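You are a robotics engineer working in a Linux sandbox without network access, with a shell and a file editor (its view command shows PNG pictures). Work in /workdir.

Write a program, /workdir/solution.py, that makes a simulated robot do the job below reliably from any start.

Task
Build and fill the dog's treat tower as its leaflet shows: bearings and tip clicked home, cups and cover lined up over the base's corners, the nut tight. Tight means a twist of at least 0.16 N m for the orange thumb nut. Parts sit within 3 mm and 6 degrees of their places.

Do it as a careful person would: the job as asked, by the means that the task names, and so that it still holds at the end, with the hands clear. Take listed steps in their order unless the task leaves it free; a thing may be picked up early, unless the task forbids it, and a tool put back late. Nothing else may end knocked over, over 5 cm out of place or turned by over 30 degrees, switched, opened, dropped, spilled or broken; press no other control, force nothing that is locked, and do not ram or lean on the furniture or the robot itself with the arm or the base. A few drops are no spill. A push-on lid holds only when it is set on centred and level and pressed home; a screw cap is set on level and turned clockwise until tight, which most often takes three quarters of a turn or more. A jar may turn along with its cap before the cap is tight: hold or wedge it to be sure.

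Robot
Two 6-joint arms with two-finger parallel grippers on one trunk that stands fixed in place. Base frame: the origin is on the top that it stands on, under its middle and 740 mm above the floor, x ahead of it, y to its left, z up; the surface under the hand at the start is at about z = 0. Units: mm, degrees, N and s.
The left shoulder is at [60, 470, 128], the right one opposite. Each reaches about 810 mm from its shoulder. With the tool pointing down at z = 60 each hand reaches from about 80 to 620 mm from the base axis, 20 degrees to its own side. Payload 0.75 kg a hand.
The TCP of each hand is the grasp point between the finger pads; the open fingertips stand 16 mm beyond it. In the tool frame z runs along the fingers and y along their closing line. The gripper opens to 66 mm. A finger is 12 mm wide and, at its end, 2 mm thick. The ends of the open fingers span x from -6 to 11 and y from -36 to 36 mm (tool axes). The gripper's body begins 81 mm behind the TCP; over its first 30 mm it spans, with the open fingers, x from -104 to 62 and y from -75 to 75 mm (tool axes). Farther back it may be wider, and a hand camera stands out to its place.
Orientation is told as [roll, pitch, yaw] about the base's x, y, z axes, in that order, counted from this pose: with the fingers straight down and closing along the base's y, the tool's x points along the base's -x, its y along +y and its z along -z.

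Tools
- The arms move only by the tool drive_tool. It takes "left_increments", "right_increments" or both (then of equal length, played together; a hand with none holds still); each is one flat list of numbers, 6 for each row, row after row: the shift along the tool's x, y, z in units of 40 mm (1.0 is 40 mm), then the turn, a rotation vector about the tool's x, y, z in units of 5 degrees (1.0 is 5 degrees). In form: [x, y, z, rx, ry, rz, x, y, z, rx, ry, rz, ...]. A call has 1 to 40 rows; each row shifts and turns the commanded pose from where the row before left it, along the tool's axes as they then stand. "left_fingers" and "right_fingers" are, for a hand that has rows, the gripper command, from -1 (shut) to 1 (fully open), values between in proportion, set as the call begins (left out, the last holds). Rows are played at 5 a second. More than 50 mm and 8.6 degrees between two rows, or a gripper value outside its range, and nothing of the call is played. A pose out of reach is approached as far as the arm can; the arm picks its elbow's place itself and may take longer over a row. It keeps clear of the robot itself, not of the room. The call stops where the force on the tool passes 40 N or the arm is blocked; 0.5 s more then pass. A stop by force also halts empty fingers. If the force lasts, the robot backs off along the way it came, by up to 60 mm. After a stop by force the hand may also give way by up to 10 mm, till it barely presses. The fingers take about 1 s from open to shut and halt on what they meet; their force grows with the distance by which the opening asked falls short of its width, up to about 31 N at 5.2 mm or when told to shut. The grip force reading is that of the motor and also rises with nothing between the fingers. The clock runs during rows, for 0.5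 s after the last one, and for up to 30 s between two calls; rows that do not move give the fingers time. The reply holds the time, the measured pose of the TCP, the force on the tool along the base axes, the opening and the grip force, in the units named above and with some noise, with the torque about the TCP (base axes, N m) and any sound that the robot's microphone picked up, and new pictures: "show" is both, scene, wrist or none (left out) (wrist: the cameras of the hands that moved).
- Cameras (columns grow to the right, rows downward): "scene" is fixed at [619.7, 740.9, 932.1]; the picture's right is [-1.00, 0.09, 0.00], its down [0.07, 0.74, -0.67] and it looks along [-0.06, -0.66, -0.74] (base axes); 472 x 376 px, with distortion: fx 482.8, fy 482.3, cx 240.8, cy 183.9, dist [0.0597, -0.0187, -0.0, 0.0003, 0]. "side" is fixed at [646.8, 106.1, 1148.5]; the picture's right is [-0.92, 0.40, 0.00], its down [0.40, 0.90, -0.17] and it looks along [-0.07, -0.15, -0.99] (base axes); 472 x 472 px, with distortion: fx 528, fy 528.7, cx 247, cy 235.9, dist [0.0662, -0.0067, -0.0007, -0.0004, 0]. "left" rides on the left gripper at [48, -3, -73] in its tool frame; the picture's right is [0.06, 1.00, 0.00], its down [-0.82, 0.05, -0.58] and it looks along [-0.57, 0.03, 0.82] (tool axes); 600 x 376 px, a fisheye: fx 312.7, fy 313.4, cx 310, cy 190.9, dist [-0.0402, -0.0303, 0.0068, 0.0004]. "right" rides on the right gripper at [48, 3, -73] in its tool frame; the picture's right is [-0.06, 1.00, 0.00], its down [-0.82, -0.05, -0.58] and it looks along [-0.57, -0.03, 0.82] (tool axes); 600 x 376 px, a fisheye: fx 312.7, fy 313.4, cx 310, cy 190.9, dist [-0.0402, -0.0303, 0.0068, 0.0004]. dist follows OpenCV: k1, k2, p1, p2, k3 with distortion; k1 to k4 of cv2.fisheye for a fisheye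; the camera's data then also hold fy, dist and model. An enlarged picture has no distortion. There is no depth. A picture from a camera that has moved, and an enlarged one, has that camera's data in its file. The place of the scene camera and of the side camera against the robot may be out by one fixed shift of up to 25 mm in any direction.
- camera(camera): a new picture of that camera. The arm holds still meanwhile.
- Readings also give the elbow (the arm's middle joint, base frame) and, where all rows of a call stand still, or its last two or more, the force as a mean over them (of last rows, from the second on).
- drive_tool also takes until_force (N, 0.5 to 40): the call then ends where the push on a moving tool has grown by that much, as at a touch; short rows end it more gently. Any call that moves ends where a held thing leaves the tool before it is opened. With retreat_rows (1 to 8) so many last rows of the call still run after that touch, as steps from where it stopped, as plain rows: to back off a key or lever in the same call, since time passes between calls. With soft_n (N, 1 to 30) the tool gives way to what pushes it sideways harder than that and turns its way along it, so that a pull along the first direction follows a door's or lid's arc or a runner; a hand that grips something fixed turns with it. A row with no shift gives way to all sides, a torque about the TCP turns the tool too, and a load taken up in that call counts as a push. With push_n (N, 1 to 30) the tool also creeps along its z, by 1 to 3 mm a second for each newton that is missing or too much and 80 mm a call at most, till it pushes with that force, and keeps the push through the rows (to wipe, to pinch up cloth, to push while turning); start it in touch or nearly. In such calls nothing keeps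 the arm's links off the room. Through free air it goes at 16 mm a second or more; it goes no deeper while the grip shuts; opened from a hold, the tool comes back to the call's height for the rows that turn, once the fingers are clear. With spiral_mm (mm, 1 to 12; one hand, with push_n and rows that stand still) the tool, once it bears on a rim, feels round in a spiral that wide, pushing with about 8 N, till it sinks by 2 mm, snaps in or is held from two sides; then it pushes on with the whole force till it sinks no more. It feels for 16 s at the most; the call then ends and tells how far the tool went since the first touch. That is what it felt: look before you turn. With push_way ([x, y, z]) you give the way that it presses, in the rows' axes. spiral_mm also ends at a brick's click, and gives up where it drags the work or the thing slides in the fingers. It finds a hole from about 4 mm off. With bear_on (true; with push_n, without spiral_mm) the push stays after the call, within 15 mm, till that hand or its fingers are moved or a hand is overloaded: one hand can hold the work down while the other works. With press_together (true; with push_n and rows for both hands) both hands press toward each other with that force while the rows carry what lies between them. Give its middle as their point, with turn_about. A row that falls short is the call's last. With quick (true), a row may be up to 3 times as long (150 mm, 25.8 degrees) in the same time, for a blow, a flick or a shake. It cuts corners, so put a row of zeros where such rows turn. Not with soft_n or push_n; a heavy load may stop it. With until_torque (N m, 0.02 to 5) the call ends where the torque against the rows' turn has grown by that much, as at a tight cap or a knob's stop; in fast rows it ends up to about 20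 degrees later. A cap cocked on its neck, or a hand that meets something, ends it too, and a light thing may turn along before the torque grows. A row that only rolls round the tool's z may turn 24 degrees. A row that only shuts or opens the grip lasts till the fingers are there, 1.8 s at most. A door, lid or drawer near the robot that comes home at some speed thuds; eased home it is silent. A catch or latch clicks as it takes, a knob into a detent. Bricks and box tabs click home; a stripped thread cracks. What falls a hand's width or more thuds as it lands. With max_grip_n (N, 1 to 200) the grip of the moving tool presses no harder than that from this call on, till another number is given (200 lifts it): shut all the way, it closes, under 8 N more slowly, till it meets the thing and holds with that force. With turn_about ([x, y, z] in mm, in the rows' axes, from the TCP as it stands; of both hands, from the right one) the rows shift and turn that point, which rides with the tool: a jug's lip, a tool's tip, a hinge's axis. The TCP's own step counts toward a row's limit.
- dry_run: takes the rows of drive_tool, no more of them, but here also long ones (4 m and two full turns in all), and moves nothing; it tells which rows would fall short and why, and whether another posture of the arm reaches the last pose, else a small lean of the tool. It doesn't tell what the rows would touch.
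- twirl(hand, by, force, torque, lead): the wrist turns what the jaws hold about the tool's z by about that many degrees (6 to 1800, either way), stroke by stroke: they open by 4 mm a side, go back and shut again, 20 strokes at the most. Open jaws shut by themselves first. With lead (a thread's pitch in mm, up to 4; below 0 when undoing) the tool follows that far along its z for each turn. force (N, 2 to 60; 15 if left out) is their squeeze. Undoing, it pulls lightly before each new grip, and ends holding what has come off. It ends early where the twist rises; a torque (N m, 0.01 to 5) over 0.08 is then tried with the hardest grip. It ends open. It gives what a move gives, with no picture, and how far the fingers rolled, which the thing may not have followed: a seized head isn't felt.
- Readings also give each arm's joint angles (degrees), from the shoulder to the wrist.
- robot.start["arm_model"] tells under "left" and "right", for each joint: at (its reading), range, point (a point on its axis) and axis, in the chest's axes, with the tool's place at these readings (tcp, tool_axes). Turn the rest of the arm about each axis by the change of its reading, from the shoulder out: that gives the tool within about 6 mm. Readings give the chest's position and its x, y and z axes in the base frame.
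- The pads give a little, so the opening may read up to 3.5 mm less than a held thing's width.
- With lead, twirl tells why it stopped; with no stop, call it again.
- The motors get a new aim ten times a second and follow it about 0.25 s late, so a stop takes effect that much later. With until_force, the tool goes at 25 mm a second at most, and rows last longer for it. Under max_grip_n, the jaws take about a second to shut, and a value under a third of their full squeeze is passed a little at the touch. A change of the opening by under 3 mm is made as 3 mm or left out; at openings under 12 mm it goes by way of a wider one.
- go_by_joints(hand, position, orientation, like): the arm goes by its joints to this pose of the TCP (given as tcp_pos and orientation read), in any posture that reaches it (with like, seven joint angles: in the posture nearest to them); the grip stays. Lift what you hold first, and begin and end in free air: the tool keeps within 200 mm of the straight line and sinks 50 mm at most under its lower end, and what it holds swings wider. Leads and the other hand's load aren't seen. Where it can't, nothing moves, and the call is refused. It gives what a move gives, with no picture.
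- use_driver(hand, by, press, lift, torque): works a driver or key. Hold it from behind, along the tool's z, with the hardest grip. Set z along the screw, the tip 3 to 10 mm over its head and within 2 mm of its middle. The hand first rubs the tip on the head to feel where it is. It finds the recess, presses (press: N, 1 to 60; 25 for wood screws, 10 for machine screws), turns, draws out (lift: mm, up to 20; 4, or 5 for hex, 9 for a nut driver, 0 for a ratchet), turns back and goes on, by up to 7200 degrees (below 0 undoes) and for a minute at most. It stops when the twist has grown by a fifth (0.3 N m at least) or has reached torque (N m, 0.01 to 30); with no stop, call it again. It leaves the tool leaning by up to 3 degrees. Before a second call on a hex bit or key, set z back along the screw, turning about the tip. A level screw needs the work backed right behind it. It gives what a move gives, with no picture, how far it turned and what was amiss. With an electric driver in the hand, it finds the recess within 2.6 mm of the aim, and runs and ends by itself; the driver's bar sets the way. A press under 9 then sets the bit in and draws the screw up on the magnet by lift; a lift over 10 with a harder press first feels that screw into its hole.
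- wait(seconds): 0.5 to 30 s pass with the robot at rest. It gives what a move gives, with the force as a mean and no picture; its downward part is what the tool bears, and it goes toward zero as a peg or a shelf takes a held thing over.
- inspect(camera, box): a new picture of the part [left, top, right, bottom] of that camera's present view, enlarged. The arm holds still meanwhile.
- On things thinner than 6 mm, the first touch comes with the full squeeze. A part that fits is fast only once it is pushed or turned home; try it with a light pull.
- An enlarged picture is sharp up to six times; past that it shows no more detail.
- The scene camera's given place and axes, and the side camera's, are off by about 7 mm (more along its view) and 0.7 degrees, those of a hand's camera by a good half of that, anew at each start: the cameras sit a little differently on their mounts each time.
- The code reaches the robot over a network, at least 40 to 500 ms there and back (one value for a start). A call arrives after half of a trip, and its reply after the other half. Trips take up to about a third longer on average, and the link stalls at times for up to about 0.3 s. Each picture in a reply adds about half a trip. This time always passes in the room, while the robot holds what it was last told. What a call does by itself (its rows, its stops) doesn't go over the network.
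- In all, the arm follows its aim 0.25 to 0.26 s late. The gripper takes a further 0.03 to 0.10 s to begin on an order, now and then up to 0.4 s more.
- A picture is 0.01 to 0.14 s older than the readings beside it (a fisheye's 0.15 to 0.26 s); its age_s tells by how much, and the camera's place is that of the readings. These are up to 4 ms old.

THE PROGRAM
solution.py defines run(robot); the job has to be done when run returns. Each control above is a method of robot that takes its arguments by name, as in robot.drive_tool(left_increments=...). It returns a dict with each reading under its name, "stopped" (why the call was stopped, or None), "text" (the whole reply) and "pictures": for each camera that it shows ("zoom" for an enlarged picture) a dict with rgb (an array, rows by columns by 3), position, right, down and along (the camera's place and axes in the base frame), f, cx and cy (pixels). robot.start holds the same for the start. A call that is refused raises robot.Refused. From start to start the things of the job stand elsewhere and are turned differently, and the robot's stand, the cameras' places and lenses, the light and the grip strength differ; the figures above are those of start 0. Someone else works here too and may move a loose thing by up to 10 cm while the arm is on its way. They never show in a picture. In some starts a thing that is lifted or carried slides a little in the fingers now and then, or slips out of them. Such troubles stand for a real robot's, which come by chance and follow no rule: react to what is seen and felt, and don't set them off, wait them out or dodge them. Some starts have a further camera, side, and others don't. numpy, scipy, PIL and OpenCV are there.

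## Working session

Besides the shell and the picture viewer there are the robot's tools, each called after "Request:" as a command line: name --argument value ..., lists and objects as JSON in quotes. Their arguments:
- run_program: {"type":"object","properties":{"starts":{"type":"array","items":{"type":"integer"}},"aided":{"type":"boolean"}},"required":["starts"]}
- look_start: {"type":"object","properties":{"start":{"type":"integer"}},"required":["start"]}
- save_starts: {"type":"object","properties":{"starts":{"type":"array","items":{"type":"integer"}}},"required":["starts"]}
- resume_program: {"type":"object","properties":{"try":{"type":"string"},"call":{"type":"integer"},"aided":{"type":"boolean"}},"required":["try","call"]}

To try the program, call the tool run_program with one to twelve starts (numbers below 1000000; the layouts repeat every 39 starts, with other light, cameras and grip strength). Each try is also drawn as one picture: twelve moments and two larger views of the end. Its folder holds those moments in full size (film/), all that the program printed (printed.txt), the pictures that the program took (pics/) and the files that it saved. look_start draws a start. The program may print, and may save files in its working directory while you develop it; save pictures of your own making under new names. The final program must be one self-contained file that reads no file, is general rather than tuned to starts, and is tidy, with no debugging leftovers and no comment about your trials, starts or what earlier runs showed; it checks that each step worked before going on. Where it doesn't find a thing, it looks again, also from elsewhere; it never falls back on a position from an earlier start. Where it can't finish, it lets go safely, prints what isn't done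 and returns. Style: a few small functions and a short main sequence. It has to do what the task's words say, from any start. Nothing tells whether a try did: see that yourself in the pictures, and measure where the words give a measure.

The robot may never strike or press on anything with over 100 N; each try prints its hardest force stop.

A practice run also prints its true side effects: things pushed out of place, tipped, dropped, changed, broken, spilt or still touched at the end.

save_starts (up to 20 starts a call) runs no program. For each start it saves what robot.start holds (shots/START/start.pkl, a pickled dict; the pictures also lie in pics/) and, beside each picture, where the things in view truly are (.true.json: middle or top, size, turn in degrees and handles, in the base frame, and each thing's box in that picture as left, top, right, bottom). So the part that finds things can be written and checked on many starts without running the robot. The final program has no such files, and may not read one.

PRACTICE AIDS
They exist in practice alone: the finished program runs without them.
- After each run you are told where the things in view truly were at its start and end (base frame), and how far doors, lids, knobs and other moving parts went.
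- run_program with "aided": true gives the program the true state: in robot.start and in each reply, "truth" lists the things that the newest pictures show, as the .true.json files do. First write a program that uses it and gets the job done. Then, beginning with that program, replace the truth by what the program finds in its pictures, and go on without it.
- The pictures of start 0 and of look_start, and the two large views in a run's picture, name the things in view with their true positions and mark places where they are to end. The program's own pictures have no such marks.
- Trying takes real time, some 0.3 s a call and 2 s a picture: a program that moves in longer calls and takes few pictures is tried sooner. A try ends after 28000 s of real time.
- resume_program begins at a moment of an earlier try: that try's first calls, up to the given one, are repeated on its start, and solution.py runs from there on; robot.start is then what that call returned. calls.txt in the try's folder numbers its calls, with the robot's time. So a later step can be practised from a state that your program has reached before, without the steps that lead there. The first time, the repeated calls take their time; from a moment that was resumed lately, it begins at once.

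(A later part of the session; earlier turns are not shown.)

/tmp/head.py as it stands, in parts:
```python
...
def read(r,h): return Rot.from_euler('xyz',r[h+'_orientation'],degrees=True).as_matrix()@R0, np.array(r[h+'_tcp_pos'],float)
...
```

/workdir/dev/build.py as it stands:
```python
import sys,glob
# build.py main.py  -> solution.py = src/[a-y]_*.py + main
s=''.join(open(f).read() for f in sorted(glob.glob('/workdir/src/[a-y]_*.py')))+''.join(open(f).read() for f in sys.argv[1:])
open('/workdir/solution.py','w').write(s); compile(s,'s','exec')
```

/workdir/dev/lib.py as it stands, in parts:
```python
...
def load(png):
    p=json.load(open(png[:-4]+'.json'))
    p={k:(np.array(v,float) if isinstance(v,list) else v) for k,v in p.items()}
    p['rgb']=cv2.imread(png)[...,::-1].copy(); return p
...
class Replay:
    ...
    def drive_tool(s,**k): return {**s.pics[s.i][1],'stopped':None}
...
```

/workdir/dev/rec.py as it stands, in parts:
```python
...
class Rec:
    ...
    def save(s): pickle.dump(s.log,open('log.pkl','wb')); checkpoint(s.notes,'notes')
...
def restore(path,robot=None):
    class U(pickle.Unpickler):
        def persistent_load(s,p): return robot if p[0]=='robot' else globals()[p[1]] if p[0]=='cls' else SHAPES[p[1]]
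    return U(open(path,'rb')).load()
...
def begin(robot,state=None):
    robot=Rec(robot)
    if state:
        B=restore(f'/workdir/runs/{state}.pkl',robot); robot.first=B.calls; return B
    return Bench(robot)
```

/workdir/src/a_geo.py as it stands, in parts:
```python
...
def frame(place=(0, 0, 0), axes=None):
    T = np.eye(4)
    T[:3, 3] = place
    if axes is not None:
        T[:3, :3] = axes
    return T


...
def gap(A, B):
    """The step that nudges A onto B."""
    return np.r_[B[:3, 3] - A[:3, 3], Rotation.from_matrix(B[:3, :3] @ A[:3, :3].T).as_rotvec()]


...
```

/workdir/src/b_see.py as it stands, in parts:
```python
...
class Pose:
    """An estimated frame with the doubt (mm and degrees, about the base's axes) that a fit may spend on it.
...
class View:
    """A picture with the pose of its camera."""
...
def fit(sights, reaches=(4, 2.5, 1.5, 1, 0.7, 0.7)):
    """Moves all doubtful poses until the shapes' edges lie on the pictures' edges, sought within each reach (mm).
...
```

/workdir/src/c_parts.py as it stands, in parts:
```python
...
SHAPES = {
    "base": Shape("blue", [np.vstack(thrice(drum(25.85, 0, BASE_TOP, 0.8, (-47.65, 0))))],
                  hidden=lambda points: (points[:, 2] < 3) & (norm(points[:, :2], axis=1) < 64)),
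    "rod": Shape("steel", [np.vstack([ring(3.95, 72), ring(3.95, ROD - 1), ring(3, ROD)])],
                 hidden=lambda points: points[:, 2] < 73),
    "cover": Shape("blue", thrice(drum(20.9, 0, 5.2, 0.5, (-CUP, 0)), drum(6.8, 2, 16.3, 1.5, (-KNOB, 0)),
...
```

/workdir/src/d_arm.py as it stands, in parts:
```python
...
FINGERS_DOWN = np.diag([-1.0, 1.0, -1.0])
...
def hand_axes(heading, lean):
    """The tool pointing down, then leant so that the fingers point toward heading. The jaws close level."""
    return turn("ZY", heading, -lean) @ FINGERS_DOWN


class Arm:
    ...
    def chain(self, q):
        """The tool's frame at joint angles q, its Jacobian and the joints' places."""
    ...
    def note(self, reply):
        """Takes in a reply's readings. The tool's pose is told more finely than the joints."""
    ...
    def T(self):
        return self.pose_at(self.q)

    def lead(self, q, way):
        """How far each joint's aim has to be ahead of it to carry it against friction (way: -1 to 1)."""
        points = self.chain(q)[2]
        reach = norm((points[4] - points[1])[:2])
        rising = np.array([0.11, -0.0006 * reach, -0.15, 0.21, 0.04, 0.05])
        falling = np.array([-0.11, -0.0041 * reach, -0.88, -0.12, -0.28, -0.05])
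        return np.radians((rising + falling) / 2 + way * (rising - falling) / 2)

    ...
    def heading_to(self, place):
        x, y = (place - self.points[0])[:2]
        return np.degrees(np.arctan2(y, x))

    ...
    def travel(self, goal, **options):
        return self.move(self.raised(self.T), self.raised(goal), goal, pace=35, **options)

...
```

View /tmp/a.png

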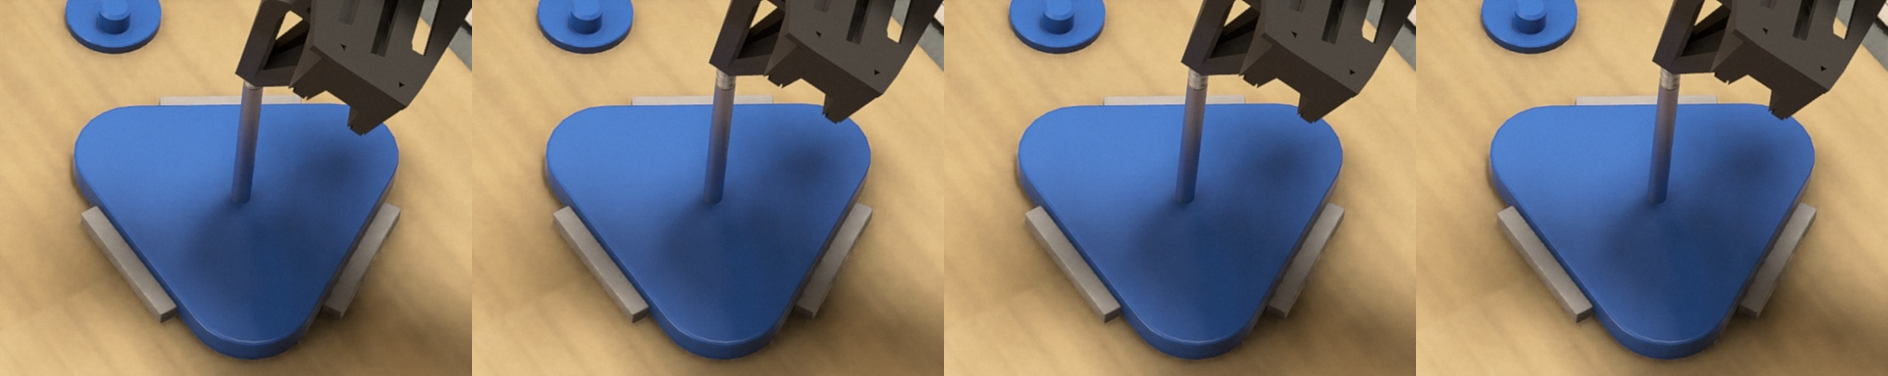

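```bash
cd /workdir
cat > /tmp/v.py <<'E'
exec(open('/workdir/dev/lib.py').read())
B=restore('runs/013_start4/state_survey.pkl')
L=pickle.load(open('runs/013_start4/log.pkl','rb'))
Z=[r['pictures']['zoom'] for n,k,r in L if n=='inspect']
for p in Z[:1]+Z[-4:]:
    v=View(p,B.scene.pose); b=Pose(B.base.T,(2,2,0,1,1,1)); q=fit([(v,SHAPES['base'],b)]); print(q,gap(B.base.T,b.T)*[1,1,1,57,57,57])
print([r['text'] for n,k,r in L if r['stopped']][0][560:])
E
python3 /tmp/v.py
cat > dev/x4.py <<'E'
def run(robot):
    B=begin(robot,'013_start4/state_survey'); N=B.robot.notes
    try:
        A=B.left; rod=B.base.T[:3,3]
        def at(p,h,lean): ax=hand_axes(h,lean); return frame(np.array(p)-ax@(5,0,16),ax)
        def log(tag): N.append((tag,A.aim.copy(),A.q.copy(),A.way.copy(),A.T,A.force,A.reply['time_s']))
        def joints(a):
            A.aim=a; T=A.chain(a)[0]; A.note(B.robot.go_by_joints(hand='left',position=T[:3,3].tolist(),orientation=Rotation.from_matrix(T[:3,:3]@FINGERS_DOWN).as_euler('xyz',degrees=True).tolist()))
        h=A.heading_to(rod)
        A.travel(at(rod+(0,0,140),h,38),still=3); joints(A.aim); log('sync')
        for k in range(8): A.note(B.robot.drive_tool(left_increments=[0,0,0.0005*(-1)**k,0,0,0]+[0]*6)); log('tiny')
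        for k in range(4): A.note(B.robot.drive_tool(left_increments=[0,0,0,0.001,0,0]+[0]*6)); log('tinyrot')
        for k in range(4): A.note(B.robot.drive_tool(left_increments=[0]*12)); log('zero')
        for k in range(3): joints(A.aim); log('same')
        for j in (0,4,2):
            for sg in (1,-1):
                A.way=A.way.copy(); A.way[j]=sg; a=A.aim.copy(); a[j]=A.q[j]+A.lead(A.q,A.way)[j]-sg*np.radians(0.1); joints(a); log(('j',j,sg))
                for k in range(4): a=A.aim.copy(); a[j]+=sg*np.radians(0.06); joints(a); log(('j',j,sg))
    finally: B.robot.save()
E
python3 dev/build.py dev/rec.py dev/x4.py
```

```text
[0.8414634146341463] [ 0.08 -0.2   0.   -0.15  0.13 -0.09]
[0.8404573843950723] [ 0.47 -0.55  0.   -0.24  0.03 -0.06]
[0.8446044308659658] [ 0.46 -0.56  0.   -0.22  0.07 -0.09]
[0.8429985796139251] [ 0.46 -0.56  0.   -0.24  0.04 -0.06]
[0.8500468068892454] [ 0.43 -0.56  0.   -0.23  0.07 -0.09]
left joints allow a turn about the tool's z of: [160.0, -180.0]
chest position: [0.1, -0.1, 128.1]
chest axes: [[1.0, -0.0001, 0.0], [0.0001, 1.0, 0.0], [0.0, 0.0, 1.0]]
stops so far: 1, the hardest at 44 N
stopped in row 3 (left hand): the force on the tool passed its limit at 44 N (the readings are from after the stop); the commanded pose is now the measured one
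```

Request:
resume_program --try "013_start4" --call 45

```text
start 4: the program ran to its end; ended at 143 s after 51 calls; force stops 0; side effects: none; picture: runs/014_start4/film.png
truly, at the start (base frame, mm): cup tier middle [601.0, -170.0, 19.0], turned 90.0 degrees; liver treat middle [625.0, 195.0, 17.0], turned 90.0 degrees; liver treat middle [570.0, 255.0, 17.0], turned 140.0 degrees; liver treat middle [515.0, 315.0, 17.0], turned -170.0 degrees; cup tier middle [455.0, -315.0, 19.0], turned 90.0 degrees; spinach treat middle [570.0, 195.0, 17.0], turned 115.0 degrees; spinach treat middle [515.0, 255.0, 17.0], turned 165.0 degrees; spinach treat middle [625.0, 315.0, 17.0], turned -145.0 degrees; cup tier middle [601.0, -315.0, 19.0], turned 90.0 degrees; oat treat middle [515.0, 195.0, 17.0], turned 140.0 degrees; oat treat middle [625.0, 255.0, 17.0], turned -170.0 degrees; oat treat middle [570.0, 315.0, 17.0], turned -120.0 degrees; treat tower cover middle [455.0, -170.0, 17.0], turned 90.0 degrees; skate bearing middle [430.0, 180.0, 19.0], turned 90.0 degrees; skate bearing middle [430.0, 240.0, 19.0], turned 90.0 degrees; skate bearing middle [430.0, 300.0, 19.0], turned 90.0 degrees
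truly, at the end (base frame, mm): cup tier middle [601.0, -170.0, 19.0], turned 90.0 degrees; liver treat middle [625.0, 195.0, 17.0], turned 90.0 degrees; liver treat middle [570.0, 255.0, 17.0], turned 140.0 degrees; liver treat middle [515.0, 315.0, 17.0], turned -170.0 degrees; cup tier middle [455.0, -315.0, 19.0], turned 90.0 degrees; spinach treat middle [570.0, 195.0, 17.0], turned 115.0 degrees; spinach treat middle [515.0, 255.0, 17.0], turned 165.0 degrees; spinach treat middle [625.0, 315.0, 17.0], turned -145.0 degrees; cup tier middle [601.0, -315.0, 19.0], turned 90.0 degrees; oat treat middle [515.0, 195.0, 17.0], turned 140.0 degrees; oat treat middle [625.0, 255.0, 17.0], turned -170.0 degrees; oat treat middle [570.0, 315.0, 17.0], turned -120.0 degrees; treat tower cover middle [455.0, -170.0, 17.0], turned 90.0 degrees; skate bearing middle [430.0, 180.0, 19.0], turned 90.0 degrees; skate bearing middle [430.0, 240.0, 19.0], turned 90.0 degrees; skate bearing middle [430.0, 300.0, 19.0], turned 90.0 degrees
```

```bash
cd /workdir && head -3 runs/014_start4/calls.txt; tail -2 runs/014_start4/calls.txt; cat > /tmp/v.py <<'E'
exec(open('/workdir/dev/lib.py').read())
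N=restore('runs/014_start4/notes.pkl'); B=restore('runs/013_start4/state_survey.pkl'); A=B.left; rod=B.base.T[:3,3]
pa,pq,pt=N[0][1],N[0][2],0
for tag,aim,q,way,T,F,t in N:
    print(str(tag).ljust(13),round(t-pt,1),np.degrees(aim-pa)[tag[1]].round(2) if tag[0]=='j' else '','dq',np.degrees(q-pq),'e',np.degrees(aim-q-A.lead(q,way)))
    pa,pq,pt=aim,q,t
E
python3 /tmp/v.py
```

```text
1 3.0 s drive_tool
2 6.0 s drive_tool
3 6.2 s camera
95 141.4 s go_by_joints
96 142.5 s go_by_joints
sync          97.4  dq [0. 0. 0. 0. 0. 0.] e [-0.02 -0.11 -0.49 -0.02  0.43 -0.27]
tiny          1.1  dq [0.01 0.03 0.01 0.   0.   0.  ] e [-0.03 -0.14 -0.5  -0.02  0.43 -0.27]
tiny          1.0  dq [-0.01  0.02 -0.02 -0.   -0.01 -0.01] e [-0.01 -0.17 -0.48 -0.02  0.45 -0.26]
tiny          1.0  dq [ 0.01  0.02 -0.    0.   -0.01  0.  ] e [-0.02 -0.19 -0.48 -0.02  0.46 -0.26]
tiny          1.1  dq [ 0.01  0.    0.02  0.   -0.    0.  ] e [-0.03 -0.19 -0.5  -0.02  0.47 -0.27]
tiny          1.0  dq [ 0.    0.01 -0.01 -0.    0.04  0.  ] e [-0.03 -0.21 -0.48 -0.01  0.43 -0.27]
tiny          1.1  dq [ 0.01  0.01  0.01  0.   -0.01  0.01] e [-0.04 -0.22 -0.49 -0.01  0.44 -0.27]
tiny          1.0  dq [ 0.01 -0.    0.02  0.    0.    0.  ] e [-0.04 -0.22 -0.5  -0.01  0.44 -0.28]
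tiny          1.0  dq [ 0.    0.01  0.01  0.   -0.01 -0.  ] e [-0.04 -0.23 -0.51 -0.01  0.45 -0.28]
tinyrot       1.1  dq [-0.    0.02 -0.01  0.    0.01 -0.  ] e [-0.04 -0.25 -0.5  -0.01  0.44 -0.28]
tinyrot       1.0  dq [ 0.01 -0.02  0.05 -0.01  0.01  0.01] e [-0.05 -0.23 -0.55 -0.    0.43 -0.28]
tinyrot       1.1  dq [ 0.    0.01  0.    0.   -0.   -0.  ] e [-0.05 -0.23 -0.56 -0.    0.43 -0.28]
tinyrot       1.0  dq [ 0.    0.02 -0.01 -0.    0.03  0.  ] e [-0.05 -0.25 -0.54 -0.    0.4  -0.28]
zero          1.0  dq [ 0.01 -0.02  0.06  0.   -0.03  0.  ] e [-0.06 -0.23 -0.6  -0.    0.43 -0.29]
zero          1.1  dq [ 0.01  0.02 -0.01  0.   -0.01  0.  ] e [-0.06 -0.25 -0.59 -0.    0.44 -0.29]
zero          1.0  dq [-0.    0.03 -0.01  0.   -0.02 -0.  ] e [-0.06 -0.28 -0.58 -0.    0.46 -0.29]
zero          1.1  dq [ 0.01 -0.    0.01  0.    0.    0.  ] e [-0.07 -0.28 -0.59 -0.    0.46 -0.29]
same          0.8  dq [ 0.    0.01  0.    0.   -0.   -0.  ] e [-0.07 -0.29 -0.6  -0.    0.46 -0.29]
same          0.9  dq [ 0.    0.01  0.    0.   -0.   -0.  ] e [-0.07 -0.29 -0.6  -0.    0.47 -0.29]
same          0.8  dq [ 0.01  0.02 -0.01  0.   -0.01  0.  ] e [-0.07 -0.31 -0.59 -0.    0.48 -0.29]
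('j', 0, 1)   0.9 -0.03 dq [0. 0. 0. 0. 0. 0.] e [-0.1  -0.31 -0.59 -0.    0.48 -0.29]
('j', 0, 1)   0.8 0.06 dq [ 0.01  0.01 -0.    0.    0.01  0.  ] e [-0.05 -0.32 -0.59 -0.    0.46 -0.3 ]
('j', 0, 1)   0.9 0.06 dq [ 0.01  0.01 -0.01  0.   -0.01  0.  ] e [ 0.01 -0.33 -0.58 -0.    0.47 -0.3 ]
('j', 0, 1)   0.8 0.06 dq [ 0.04  0.06 -0.22  0.31  0.42 -0.41] e [ 0.03 -0.38 -0.36 -0.31  0.06  0.11]
('j', 0, 1)   0.8 0.06 dq [-0.    0.   -0.08  0.09  0.1   0.01] e [ 0.09 -0.39 -0.29 -0.4  -0.04  0.09]
('j', 0, -1)  0.9 -0.21 dq [ 0.01  0.   -0.    0.12  0.   -0.22] e [ 0.09 -0.39 -0.28 -0.51 -0.05  0.31]
('j', 0, -1)  0.9 -0.06 dq [-0.02  0.01 -0.01  0.07 -0.01 -0.08] e [ 0.05 -0.4  -0.27 -0.58 -0.04  0.39]
('j', 0, -1)  0.8 -0.06 dq [-0.03 -0.   -0.01 -0.63 -0.01  0.39] e [ 0.02 -0.4  -0.26  0.04 -0.03 -0.01]
('j', 0, -1)  0.9 -0.06 dq [ 0.    0.    0.01 -0.12 -0.06  0.09] e [-0.04 -0.4  -0.27  0.16  0.03 -0.09]
('j', 0, -1)  0.8 -0.06 dq [-0.01  0.01 -0.01 -0.   -0.01 -0.  ] e [-0.1  -0.41 -0.26  0.16  0.04 -0.09]
('j', 4, 1)   0.9 0.18 dq [-0.01  0.01  0.    0.12  0.1  -0.09] e [-0.08 -0.42 -0.27  0.05 -0.2   0.  ]
('j', 4, 1)   0.8 0.06 dq [-0.05 -0.02  0.02  0.17  0.17 -0.08] e [-0.03 -0.4  -0.29 -0.12 -0.31  0.09]
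('j', 4, 1)   0.9 0.06 dq [ 0.    0.01  0.    0.   -0.   -0.  ] e [-0.03 -0.41 -0.29 -0.12 -0.24  0.09]
('j', 4, 1)   0.8 0.06 dq [-0.01  0.03 -0.03  0.    0.   -0.  ] e [-0.02 -0.44 -0.26 -0.12 -0.19  0.09]
('j', 4, 1)   0.8 0.06 dq [ 0.    0.01  0.    0.   -0.   -0.  ] e [-0.02 -0.44 -0.27 -0.12 -0.12  0.09]
('j', 4, -1)  0.9 -0.1 dq [0. 0. 0. 0. 0. 0.] e [-0.02 -0.44 -0.27 -0.12  0.1   0.09]
('j', 4, -1)  0.9 -0.06 dq [-0.01 -0.    0.02 -0.    0.   -0.  ] e [-0.02 -0.44 -0.28 -0.12  0.04  0.09]
('j', 4, -1)  0.8 -0.06 dq [-0.01  0.01 -0.01 -0.   -0.01 -0.  ] e [-0.01 -0.45 -0.28 -0.12 -0.01  0.1 ]
('j', 4, -1)  1.0 -0.06 dq [-0.01 -0.    0.02 -0.    0.   -0.  ] e [-0.01 -0.45 -0.29 -0.12 -0.07  0.1 ]
('j', 4, -1)  0.9 -0.06 dq [ 0.    0.01  0.    0.   -0.   -0.  ] e [-0.01 -0.46 -0.3  -0.12 -0.13  0.1 ]
('j', 2, 1)   0.9 0.2 dq [-0.01  0.01 -0.   -0.    0.04 -0.  ] e [ 0.   -0.46 -0.1  -0.12 -0.17  0.1 ]
('j', 2, 1)   0.8 0.06 dq [-0.01  0.    0.03 -0.   -0.06 -0.  ] e [ 0.01 -0.47 -0.06 -0.12 -0.11  0.1 ]
('j', 2, 1)   0.8 0.06 dq [ 0.01  0.    0.16  0.03 -0.25 -0.05] e [-0.01 -0.47 -0.16 -0.15  0.13  0.15]
('j', 2, 1)   0.9 0.06 dq [ 0.    0.02  0.04 -0.   -0.01 -0.  ] e [-0.01 -0.49 -0.15 -0.15  0.14  0.15]
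('j', 2, 1)   0.8 0.06 dq [-0.01 -0.    0.28 -0.   -0.2  -0.01] e [ 0.   -0.49 -0.36 -0.14  0.34  0.16]
('j', 2, -1)  0.9 -0.27 dq [-0.01  0.01 -0.01 -0.    0.1  -0.  ] e [ 0.01 -0.49  0.11 -0.14  0.25  0.16]
('j', 2, -1)  0.8 -0.06 dq [ 0.02  0.02 -0.39  0.    0.29  0.02] e [-0.01 -0.51  0.44 -0.14 -0.04  0.15]
('j', 2, -1)  0.8 -0.06 dq [-0.01 -0.01 -0.02 -0.    0.   -0.  ] e [-0.01 -0.5   0.4  -0.14 -0.04  0.15]
('j', 2, -1)  0.9 -0.06 dq [-0.   -0.01 -0.   -0.    0.    0.  ] e [-0.01 -0.5   0.35 -0.14 -0.05  0.15]
('j', 2, -1)  1.1 -0.06 dq [-0.03  0.03 -0.42  0.    0.33 -0.01] e [ 0.03 -0.52  0.71 -0.14 -0.38  0.16]
```

```bash
cd /workdir && ls -la . src dev runs 2>/dev/null | head -120
```

```text
camera/inspect replies carry NO readings. Test on ONE start first (run output ~1k tokens/start). No git: backups in bak/.
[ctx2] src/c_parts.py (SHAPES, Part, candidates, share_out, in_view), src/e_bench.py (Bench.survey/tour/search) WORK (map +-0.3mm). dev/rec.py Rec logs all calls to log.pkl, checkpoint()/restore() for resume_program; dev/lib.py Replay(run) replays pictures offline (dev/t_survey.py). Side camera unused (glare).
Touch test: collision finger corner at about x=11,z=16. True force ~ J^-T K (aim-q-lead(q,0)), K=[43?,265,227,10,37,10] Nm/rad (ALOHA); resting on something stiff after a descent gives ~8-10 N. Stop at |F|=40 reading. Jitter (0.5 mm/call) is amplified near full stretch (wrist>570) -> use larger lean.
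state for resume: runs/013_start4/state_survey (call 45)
.:
total 80
drwxr-xr-x  9 agent agent  4096 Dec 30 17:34 .
drwxr-xr-x 22 root  root   4096 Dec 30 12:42 ..
drwxr-xr-x  4 agent agent  4096 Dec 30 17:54 bak
drwxr-xr-x  2 agent agent  4096 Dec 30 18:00 dev
drwxr-xr-x  2 agent agent  4096 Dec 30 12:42 pics
drwxr-xr-x 25 agent agent  4096 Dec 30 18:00 runs
drwxr-xr-x 41 agent agent  4096 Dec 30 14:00 shots
-rw-r--r--  1 agent agent 37149 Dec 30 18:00 solution.py
drwxr-xr-x  2 agent agent  4096 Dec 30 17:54 src
drwxr-xr-x  3 agent agent  4096 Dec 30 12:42 start0

dev:
total 80
drwxr-xr-x 2 agent agent 4096 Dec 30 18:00 .
drwxr-xr-x 9 agent agent 4096 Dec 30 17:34 ..
-rw-r--r-- 1 agent agent  266 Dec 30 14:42 build.py
-rw-r--r-- 1 agent agent 2295 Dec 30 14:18 cam.py
-rw-r--r-- 1 agent agent 1056 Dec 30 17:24 col.py
-rw-r--r-- 1 agent agent 2849 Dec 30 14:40 dims.py
-rw-r--r-- 1 agent agent 3069 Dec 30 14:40 dims2.py
-rw-r--r-- 1 agent agent 2834 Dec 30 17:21 fing.py
-rw-r--r-- 1 agent agent 1478 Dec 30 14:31 kin.py
-rw-r--r-- 1 agent agent 2486 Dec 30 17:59 lib.py
-rw-r--r-- 1 agent agent  613 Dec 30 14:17 m.py
-rw-r--r-- 1 agent agent 1301 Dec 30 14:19 mot.py
-rw-r--r-- 1 agent agent  906 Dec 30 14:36 plot.py
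-rw-r--r-- 1 agent agent 1525 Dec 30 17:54 rec.py
-rw-r--r-- 1 agent agent  545 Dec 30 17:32 t_find.py
-rw-r--r-- 1 agent agent  260 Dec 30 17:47 t_survey.py
-rw-r--r-- 1 agent agent 2310 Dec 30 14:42 x1.py
-rw-r--r-- 1 agent agent  672 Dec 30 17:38 x2.py
-rw-r--r-- 1 agent agent 2023 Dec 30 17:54 x3.py
-rw-r--r-- 1 agent agent 1353 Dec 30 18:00 x4.py

runs:
total 100
drwxr-xr-x 25 agent agent 4096 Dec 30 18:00 .
drwxr-xr-x  9 agent agent 4096 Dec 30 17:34 ..
drwxr-xr-x  4 agent agent 4096 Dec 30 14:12 003_start4
drwxr-xr-x  4 agent agent 4096 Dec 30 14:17 004_start5
drwxr-xr-x  4 agent agent 4096 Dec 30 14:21 005_start4
drwxr-xr-x  4 agent agent 4096 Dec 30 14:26 006_start4
drwxr-xr-x  4 agent agent 4096 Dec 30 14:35 007_start4
drwxr-xr-x  4 agent agent 4096 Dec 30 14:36 007_start7
drwxr-xr-x  4 agent agent 4096 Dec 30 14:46 008_start4
drwxr-xr-x  4 agent agent 4096 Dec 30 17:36 009_start20
drwxr-xr-x  4 agent agent 4096 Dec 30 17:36 009_start30
drwxr-xr-x  4 agent agent 4096 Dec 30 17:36 009_start4
drwxr-xr-x  4 agent agent 4096 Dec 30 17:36 009_start5
drwxr-xr-x  4 agent agent 4096 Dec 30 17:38 010_start20
drwxr-xr-x  4 agent agent 4096 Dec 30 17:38 010_start30
drwxr-xr-x  4 agent agent 4096 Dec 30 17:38 010_start37
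drwxr-xr-x  4 agent agent 4096 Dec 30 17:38 010_start4
drwxr-xr-x  4 agent agent 4096 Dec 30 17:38 010_start5
drwxr-xr-x  4 agent agent 4096 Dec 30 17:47 011_start5
drwxr-xr-x  4 agent agent 4096 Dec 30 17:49 012_start20
drwxr-xr-x  4 agent agent 4096 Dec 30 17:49 012_start30
drwxr-xr-x  4 agent agent 4096 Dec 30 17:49 012_start37
drwxr-xr-x  4 agent agent 4096 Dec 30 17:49 012_start4
drwxr-xr-x  4 agent agent 4096 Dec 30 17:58 013_start4
drwxr-xr-x  3 agent agent 4096 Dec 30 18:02 014_start4

src:
total 52
drwxr-xr-x 2 agent agent  4096 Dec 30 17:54 .
drwxr-xr-x 9 agent agent  4096 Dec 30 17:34 ..
-rw-r--r-- 1 agent agent  1614 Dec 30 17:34 a_geo.py
-rw-r--r-- 1 agent agent 11952 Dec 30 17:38 b_see.py
-rw-r--r-- 1 agent agent  5197 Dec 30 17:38 c_parts.py
-rw-r--r-- 1 agent agent 10511 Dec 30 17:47 d_arm.py
-rw-r--r-- 1 agent agent  4997 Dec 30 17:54 e_bench.py
```

```bash
cd /workdir && cat src/a_geo.py src/b_see.py
```

```text
import cv2
import numpy as np
from scipy.optimize import least_squares
from scipy.spatial.transform import Rotation

UP = np.array([0.0, 0.0, 1.0])


class Trouble(Exception):
    """A step that can't be finished."""


# ---------------------------------------------------------------- frames

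def frame(place=(0, 0, 0), axes=None):
    T = np.eye(4)
    T[:3, 3] = place
    if axes is not None:
        T[:3, :3] = axes
    return T


def turn(order, *degrees):
    return Rotation.from_euler(order, degrees if len(degrees) > 1 else degrees[0], degrees=True).as_matrix()


def squared(axes):
    """The nearest true rotation to three rounded axes."""
    u, _, v = np.linalg.svd(np.array(axes, float).T)
    return u @ v


def apply(T, points):
    return np.asarray(points, float) @ T[:3, :3].T + T[:3, 3]


def nudged(T, step):
    """T shifted by step[:3] and turned about its own origin by the rotation vector step[3:]."""
    return frame(T[:3, 3] + step[:3], cv2.Rodrigues(np.array(step[3:], float))[0] @ T[:3, :3])


def lifted(T, height):
    return frame(T[:3, 3] + height * UP, T[:3, :3])


def backed(T, distance):
    return T @ frame((0, 0, -distance))


def gap(A, B):
    """The step that nudges A onto B."""
    return np.r_[B[:3, 3] - A[:3, 3], Rotation.from_matrix(B[:3, :3] @ A[:3, :3].T).as_rotvec()]


def yaw_of(T):
    return np.degrees(np.arctan2(T[1, 0] - T[0, 1], T[0, 0] + T[1, 1]))


def tilt_of(T):
    return np.degrees(np.arccos(min(1.0, T[2, 2])))


def wrapped(angle, period=360):
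    return (angle + period / 2) % period - period / 2


inv = np.linalg.inv
norm = np.linalg.norm


# ---------------------------------------------------------------- pictures

FIXED = (0, 0, 0, 0, 0, 0)


class Pose:
    """An estimated frame with the doubt (mm and degrees, about the base's axes) that a fit may spend on it.

    sway tells how it moves with the 30 errors of the two arms, for a pose that rides on one."""

    def __init__(self, T, doubt=FIXED, sway=np.zeros((6, 30))):
        self.T, self.doubt, self.sway = T, doubt, sway


def camera_frame(picture):
    return frame(picture["position"], squared([picture["right"], picture["down"], picture["along"]]))


class View:
    """A picture with the pose of its camera."""

    def __init__(self, picture, pose):
        self.picture, self.pose = picture, pose
        self.focal = np.array([picture["f"], picture.get("fy", picture["f"])])
        self.centre = np.array([picture["cx"], picture["cy"]])
        self.model, self.dist = picture.get("model"), picture.get("dist")
        self.rgb = cv2.GaussianBlur(picture["rgb"].astype(np.float32), (0, 0), 0.8)
        self.size = np.array(self.rgb.shape[1::-1])
        self.maps = {}

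    @property
    def T(self):
        return self.pose.T

    def project(self, points):
        d = apply(inv(self.T), points)
        if self.model == "fisheye":
            r = np.maximum(norm(d[..., :2], axis=-1, keepdims=True), 1e-9)
            angle = np.minimum(np.arctan2(r, d[..., 2:]), 1.35)
            flat = d[..., :2] / r * angle * np.polyval([*self.dist[::-1], 1], angle ** 2)
        else:
            flat = d[..., :2] / np.maximum(d[..., 2:], 1.0)
            if self.model:
                flat = flat * np.polyval([self.dist[1], self.dist[0], 1], np.minimum((flat ** 2).sum(-1), 1))[..., None]
        return flat * self.focal + self.centre

    def scale(self, point):
        """Pixels to the millimetre at a point."""
        return self.focal[0] / norm(point - self.T[:3, 3])

    def holds(self, pixels, margin=2):
        return ((pixels >= margin) & (pixels < self.size - 1 - margin)).all(-1)

    def likeness(self, colour):
        """How much each pixel looks like a colour, 0 to 1."""
        if colour not in self.maps:
            self.maps[colour] = likeness(self.rgb, colour)
        return self.maps[colour]


# hue and its leeway (degrees), then the saturation and the brightness as (none, full, full, none)
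COLOURS = {
    "teal": (168, 28, (0.10, 0.22, 1, 2), (0, 0.05, 1, 2)),
    "yellow": (46, 12, (0.50, 0.66, 1, 2), (0.05, 0.15, 1, 2)),
    "pink": (344, 16, (0.12, 0.28, 0.8, 0.95), (0.05, 0.15, 1, 2)),
    "blue": (220, 22, (0.20, 0.36, 1, 2), (0.03, 0.1, 1, 2)),
    "red": (1, 11, (0.30, 0.48, 1, 2), (0.05, 0.15, 1, 2)),
    "orange": (22, 10, (0.25, 0.45, 1, 2), (0.15, 0.3, 1, 2)),
    "liver": (19, 11, (0.22, 0.36, 0.85, 1), (0, 0.04, 0.7, 0.9)),
    "spinach": (80, 22, (0.20, 0.36, 1, 2), (0, 0.05, 1, 2)),
    "oat": (44, 18, (0.08, 0.18, 0.5, 0.65), (0.1, 0.25, 1, 2)),
    "finger": (0, 400, (-1, 0, 0.45, 0.6), (-1, 0, 0.25, 0.4)),
    "steel": (0, 400, (-1, 0, 1, 2), (-1, 0, 1, 2)),
}


def likeness(rgb, colour):
    hue, leeway, saturation, brightness = COLOURS[colour]
    h, s, v = cv2.split(cv2.cvtColor(rgb / np.float32(255), cv2.COLOR_RGB2HSV))
    alike = np.clip(2.5 - 2 * np.abs(wrapped(h - hue)) / leeway, 0, 1)
    return (alike * np.interp(s, saturation, (0, 1, 1, 0)) * np.interp(v, brightness, (0, 1, 1, 0))).astype(np.float32)


def sample(image, pixels):
    pixels = pixels.astype(np.float32)
    return cv2.remap(image, pixels[..., 0], pixels[..., 1], cv2.INTER_LINEAR, borderMode=cv2.BORDER_REPLICATE)


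# ---------------------------------------------------------------- shapes

def ring(radius, z, centre=(0, 0)):
    angles = np.linspace(0, 2 * np.pi, 48, endpoint=False)
    return np.c_[centre[0] + radius * np.cos(angles), centre[1] + radius * np.sin(angles), np.full(48, z)]


def drum(radius, low, high, bevel=0.0, centre=(0, 0)):
    levels = ((radius - bevel, low), (radius, low + bevel), (radius, high - bevel), (radius - bevel, high))
    return np.vstack([ring(r, z, centre) for r, z in levels])


def block(xs, ys, zs):
    return np.array([(x, y, z) for x in xs for y in ys for z in zs], float)


def thrice(*point_sets):
    return [points @ turn("z", angle).T for points in point_sets for angle in (0, 120, 240)]


class Shape:
    """Convex solids of one colour, and creases: rings with +1 where it is lighter inside, -1 where outside."""

    def __init__(self, colour, solids, creases=(), hidden=None):
        self.colour, self.solids, self.creases, self.hidden = colour, solids, creases, hidden
        points = np.vstack(solids)
        self.middle = np.array([0, 0, (points[:, 2].min() + points[:, 2].max()) / 2])
        self.radius = norm(points - self.middle, axis=1).max()


def silhouette(view, shape, T, size=None, origin=0):
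    mask = np.zeros((view.size if size is None else size)[::-1], np.uint8)
    for solid in shape.solids:
        pixels = np.clip(view.project(apply(T, solid)) - origin, -5000, 5000)
        cv2.fillConvexPoly(mask, cv2.convexHull(np.round(pixels * 16).astype(np.int32)), 1, shift=4)
    return mask


def edge_points(view, shape, T):
    """Points of the shape's edges as this view should show them: places, picture normals, kinds (0: outline)."""
    spacing = max(4.0, shape.radius * view.scale(apply(T, shape.middle)) / 25)
    mask = silhouette(view, shape, T)
    loops = [(solid, 0) for solid in shape.solids] + list(shape.creases)
    places, normals, kinds = [np.zeros((0, 3))], [np.zeros((0, 2))], [np.zeros(0)]
    for points, kind in loops:
        pixels = view.project(apply(T, points))
        order = cv2.convexHull(pixels.astype(np.float32), returnPoints=False).ravel()
        order = np.r_[order, order[0]]
        sides = np.diff(pixels[order], axis=0)
        run = np.r_[0, np.cumsum(norm(sides, axis=1))]
        stations = np.arange(spacing / 2, min(run[-1], 4000), spacing)
        side = sides[np.searchsorted(run, stations) - 1]
        place = np.stack([np.interp(stations, run, points[order, axis]) for axis in range(3)], -1)
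        normal = side[:, ::-1] * (1, -1) / norm(side, axis=1, keepdims=True)
        beyond = view.project(apply(T, place)) + 3 * normal
        keep = view.holds(beyond, 6)
        if shape.hidden:
            keep &= ~shape.hidden(place)
        if kind == 0:
            column, row = np.round(beyond[keep]).astype(int).T
            keep[keep] = mask[row, column] == 0
        places.append(place[keep])
        normals.append(normal[keep])
        kinds.append(np.full(keep.sum(), kind))
    return np.vstack(places), np.vstack(normals), np.concatenate(kinds)


def seek_edges(view, colour, pixels, normals, kinds, reach):
    """For each edge point the offset (pixels) to the likeliest edge within reach, and its strength, 0 to 1."""
    stride = max(1.0, reach / 12)
    offsets = np.arange(-np.ceil(reach / stride) - 3, np.ceil(reach / stride) + 4) * stride
    spots = pixels[:, None] + offsets[:, None] * normals[:, None]
    along = 1.5 * normals[:, None, ::-1] * (1, -1)
    rgb = sum(sample(view.rgb, spots + k * along) for k in (-1, 0, 1)) / 3
    own, finger = sample(view.likeness(colour), spots), sample(view.likeness("finger"), spots)
    change = (rgb[:, 4:-2] - rgb[:, 2:-4]) / (rgb[:, 3:-3].mean(-1, keepdims=True) + 60)
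    inner, outer = own[:, :-6], own[:, 6:]
    contrast = 1.0 if colour == "steel" else np.clip(1.5 * (inner - outer) + 0.15 * inner, 0, 1)
    outline = norm(change, axis=-1) * contrast * (1 - 0.9 * finger[:, 6:])
    crease = np.maximum(-kinds[:, None] * change.mean(-1), 0) * np.minimum(inner, outer)
    score = np.where(kinds[:, None] == 0, outline, crease) * view.holds(spots[:, 3:-3])
    offsets, rows = offsets[3:-3], np.arange(len(pixels))
    best = np.argmax(score * np.exp(-(offsets / reach) ** 2), axis=1)
    inside = np.clip(best, 1, len(offsets) - 2)
    steep = np.where(kinds[:, None] == 0, norm(change, axis=-1), score)
    before, peak, after = (steep[rows, inside + k] for k in (-1, 0, 1))
    fraction = np.clip(0.5 * (after - before) / np.maximum(2 * peak - before - after, 1e-6), -1, 1)
    return offsets[best] + fraction * stride, np.clip(score[rows, best] / 0.06, 0, 1) * (best == inside)


def fit(sights, reaches=(4, 2.5, 1.5, 1, 0.7, 0.7)):
    """Moves all doubtful poses until the shapes' edges lie on the pictures' edges, sought within each reach (mm).

    A sight is (view, shape, pose). Returns for each the share of its edge points that found an edge."""
    poses = list({id(p): p for view, _, pose in sights for p in (view.pose, pose)}.values())
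    starts = [pose.T for pose in poses]
    doubts = np.concatenate([np.r_[pose.doubt[:3], np.radians(pose.doubt[3:])] for pose in poses])
    doubts = np.c_[np.diag(doubts), np.vstack([pose.sway for pose in poses])]
    x = np.zeros(doubts.shape[1])
    for reach in reaches:
        terms = [edge_terms(sight, poses, reach) for sight in sights]
        miss, slopes, leeway, strength, trust = (np.concatenate(column) for column in zip(*terms))
        slopes, step = slopes @ doubts, 0 * x
        for _ in range(8):
            weight = trust * strength / (1 + ((miss + slopes @ step) / leeway) ** 2) ** 2
            step = -np.linalg.solve(slopes.T * weight @ slopes + np.eye(len(x)), slopes.T * weight @ miss + x)
        x += step
        for pose, start, change in zip(poses, starts, (doubts @ x).reshape(-1, 6)):
            pose.T = nudged(start, change)
    found = np.split(strength * (np.abs(miss + slopes @ step) < 1.5 * leeway), np.cumsum([len(t[0]) for t in terms])[:-1])
    return [float(share.sum() / max(len(share), 8)) for share in found]


def edge_terms(sight, poses, reach):
    """For each edge point of a sight: its miss in pixels, how the poses change that, and how far to believe it."""
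    view, shape, pose = sight
    points, normals, kinds = edge_points(view, shape, pose.T)
    points, scale = apply(pose.T, points), view.scale(apply(pose.T, shape.middle))
    pixels, span = view.project(points), max(2.5, reach * scale)
    offsets, strength = seek_edges(view, shape.colour, pixels, normals, kinds, span) if len(points) else (kinds, kinds)
    gradient = ((view.project(points + 0.1 * np.eye(3)[:, None]) - pixels) * normals).sum(-1).T / 0.1
    slopes = np.zeros((len(points), len(poses), 6))
    for moved, sign in ((pose, 1), (view.pose, -1)):
        slopes[:, poses.index(moved)] += sign * np.c_[gradient, np.cross(points - moved.T[:3, 3], gradient)]
    trust = min(1, 40 / max(1, strength.sum())) / (0.5 + 0.15 * scale) ** 2
    return -offsets, slopes.reshape(-1, 6 * len(poses)), np.full(len(points), span / 3), strength, np.full(len(points), trust)


def match(view, shape, T, reach):
    """Slides the shape's silhouette over its colour by up to reach mm. Returns the score and the shifted frame."""
    middle = apply(T, shape.middle)
    scale = view.scale(middle)
    corners = view.project(apply(T, np.vstack(shape.solids)))
    rim, slide = int(min(4 * scale, 20)) + 2, int(reach * scale) + 1
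    low, high = corners.min(0).astype(int) - rim, corners.max(0).astype(int) + rim
    if (high - low > 3 * view.size).any():
        return 0.0, T
    inside = silhouette(view, shape, T, high - low, low)
    around = cv2.dilate(inside, cv2.getStructuringElement(cv2.MORPH_ELLIPSE, (2 * rim - 1,) * 2)) - inside
    pattern = (inside / max(1, inside.sum()) - around / max(1, around.sum())).astype(np.float32)
    window = cv2.warpAffine(view.likeness(shape.colour), np.c_[np.eye(2), slide - low], tuple(map(int, high - low + 2 * slide)))
    _, score, _, best = cv2.minMaxLoc(cv2.matchTemplate(window, pattern, cv2.TM_CCORR))
    sight = middle - view.T[:3, 3]
    across = np.linalg.svd(sight[None])[2][1:]
    slopes = view.project(middle + across) - view.project(middle)
    return score, frame(T[:3, 3] + np.linalg.solve(slopes.T, np.array(best) - slide) @ across, T[:3, :3])
```

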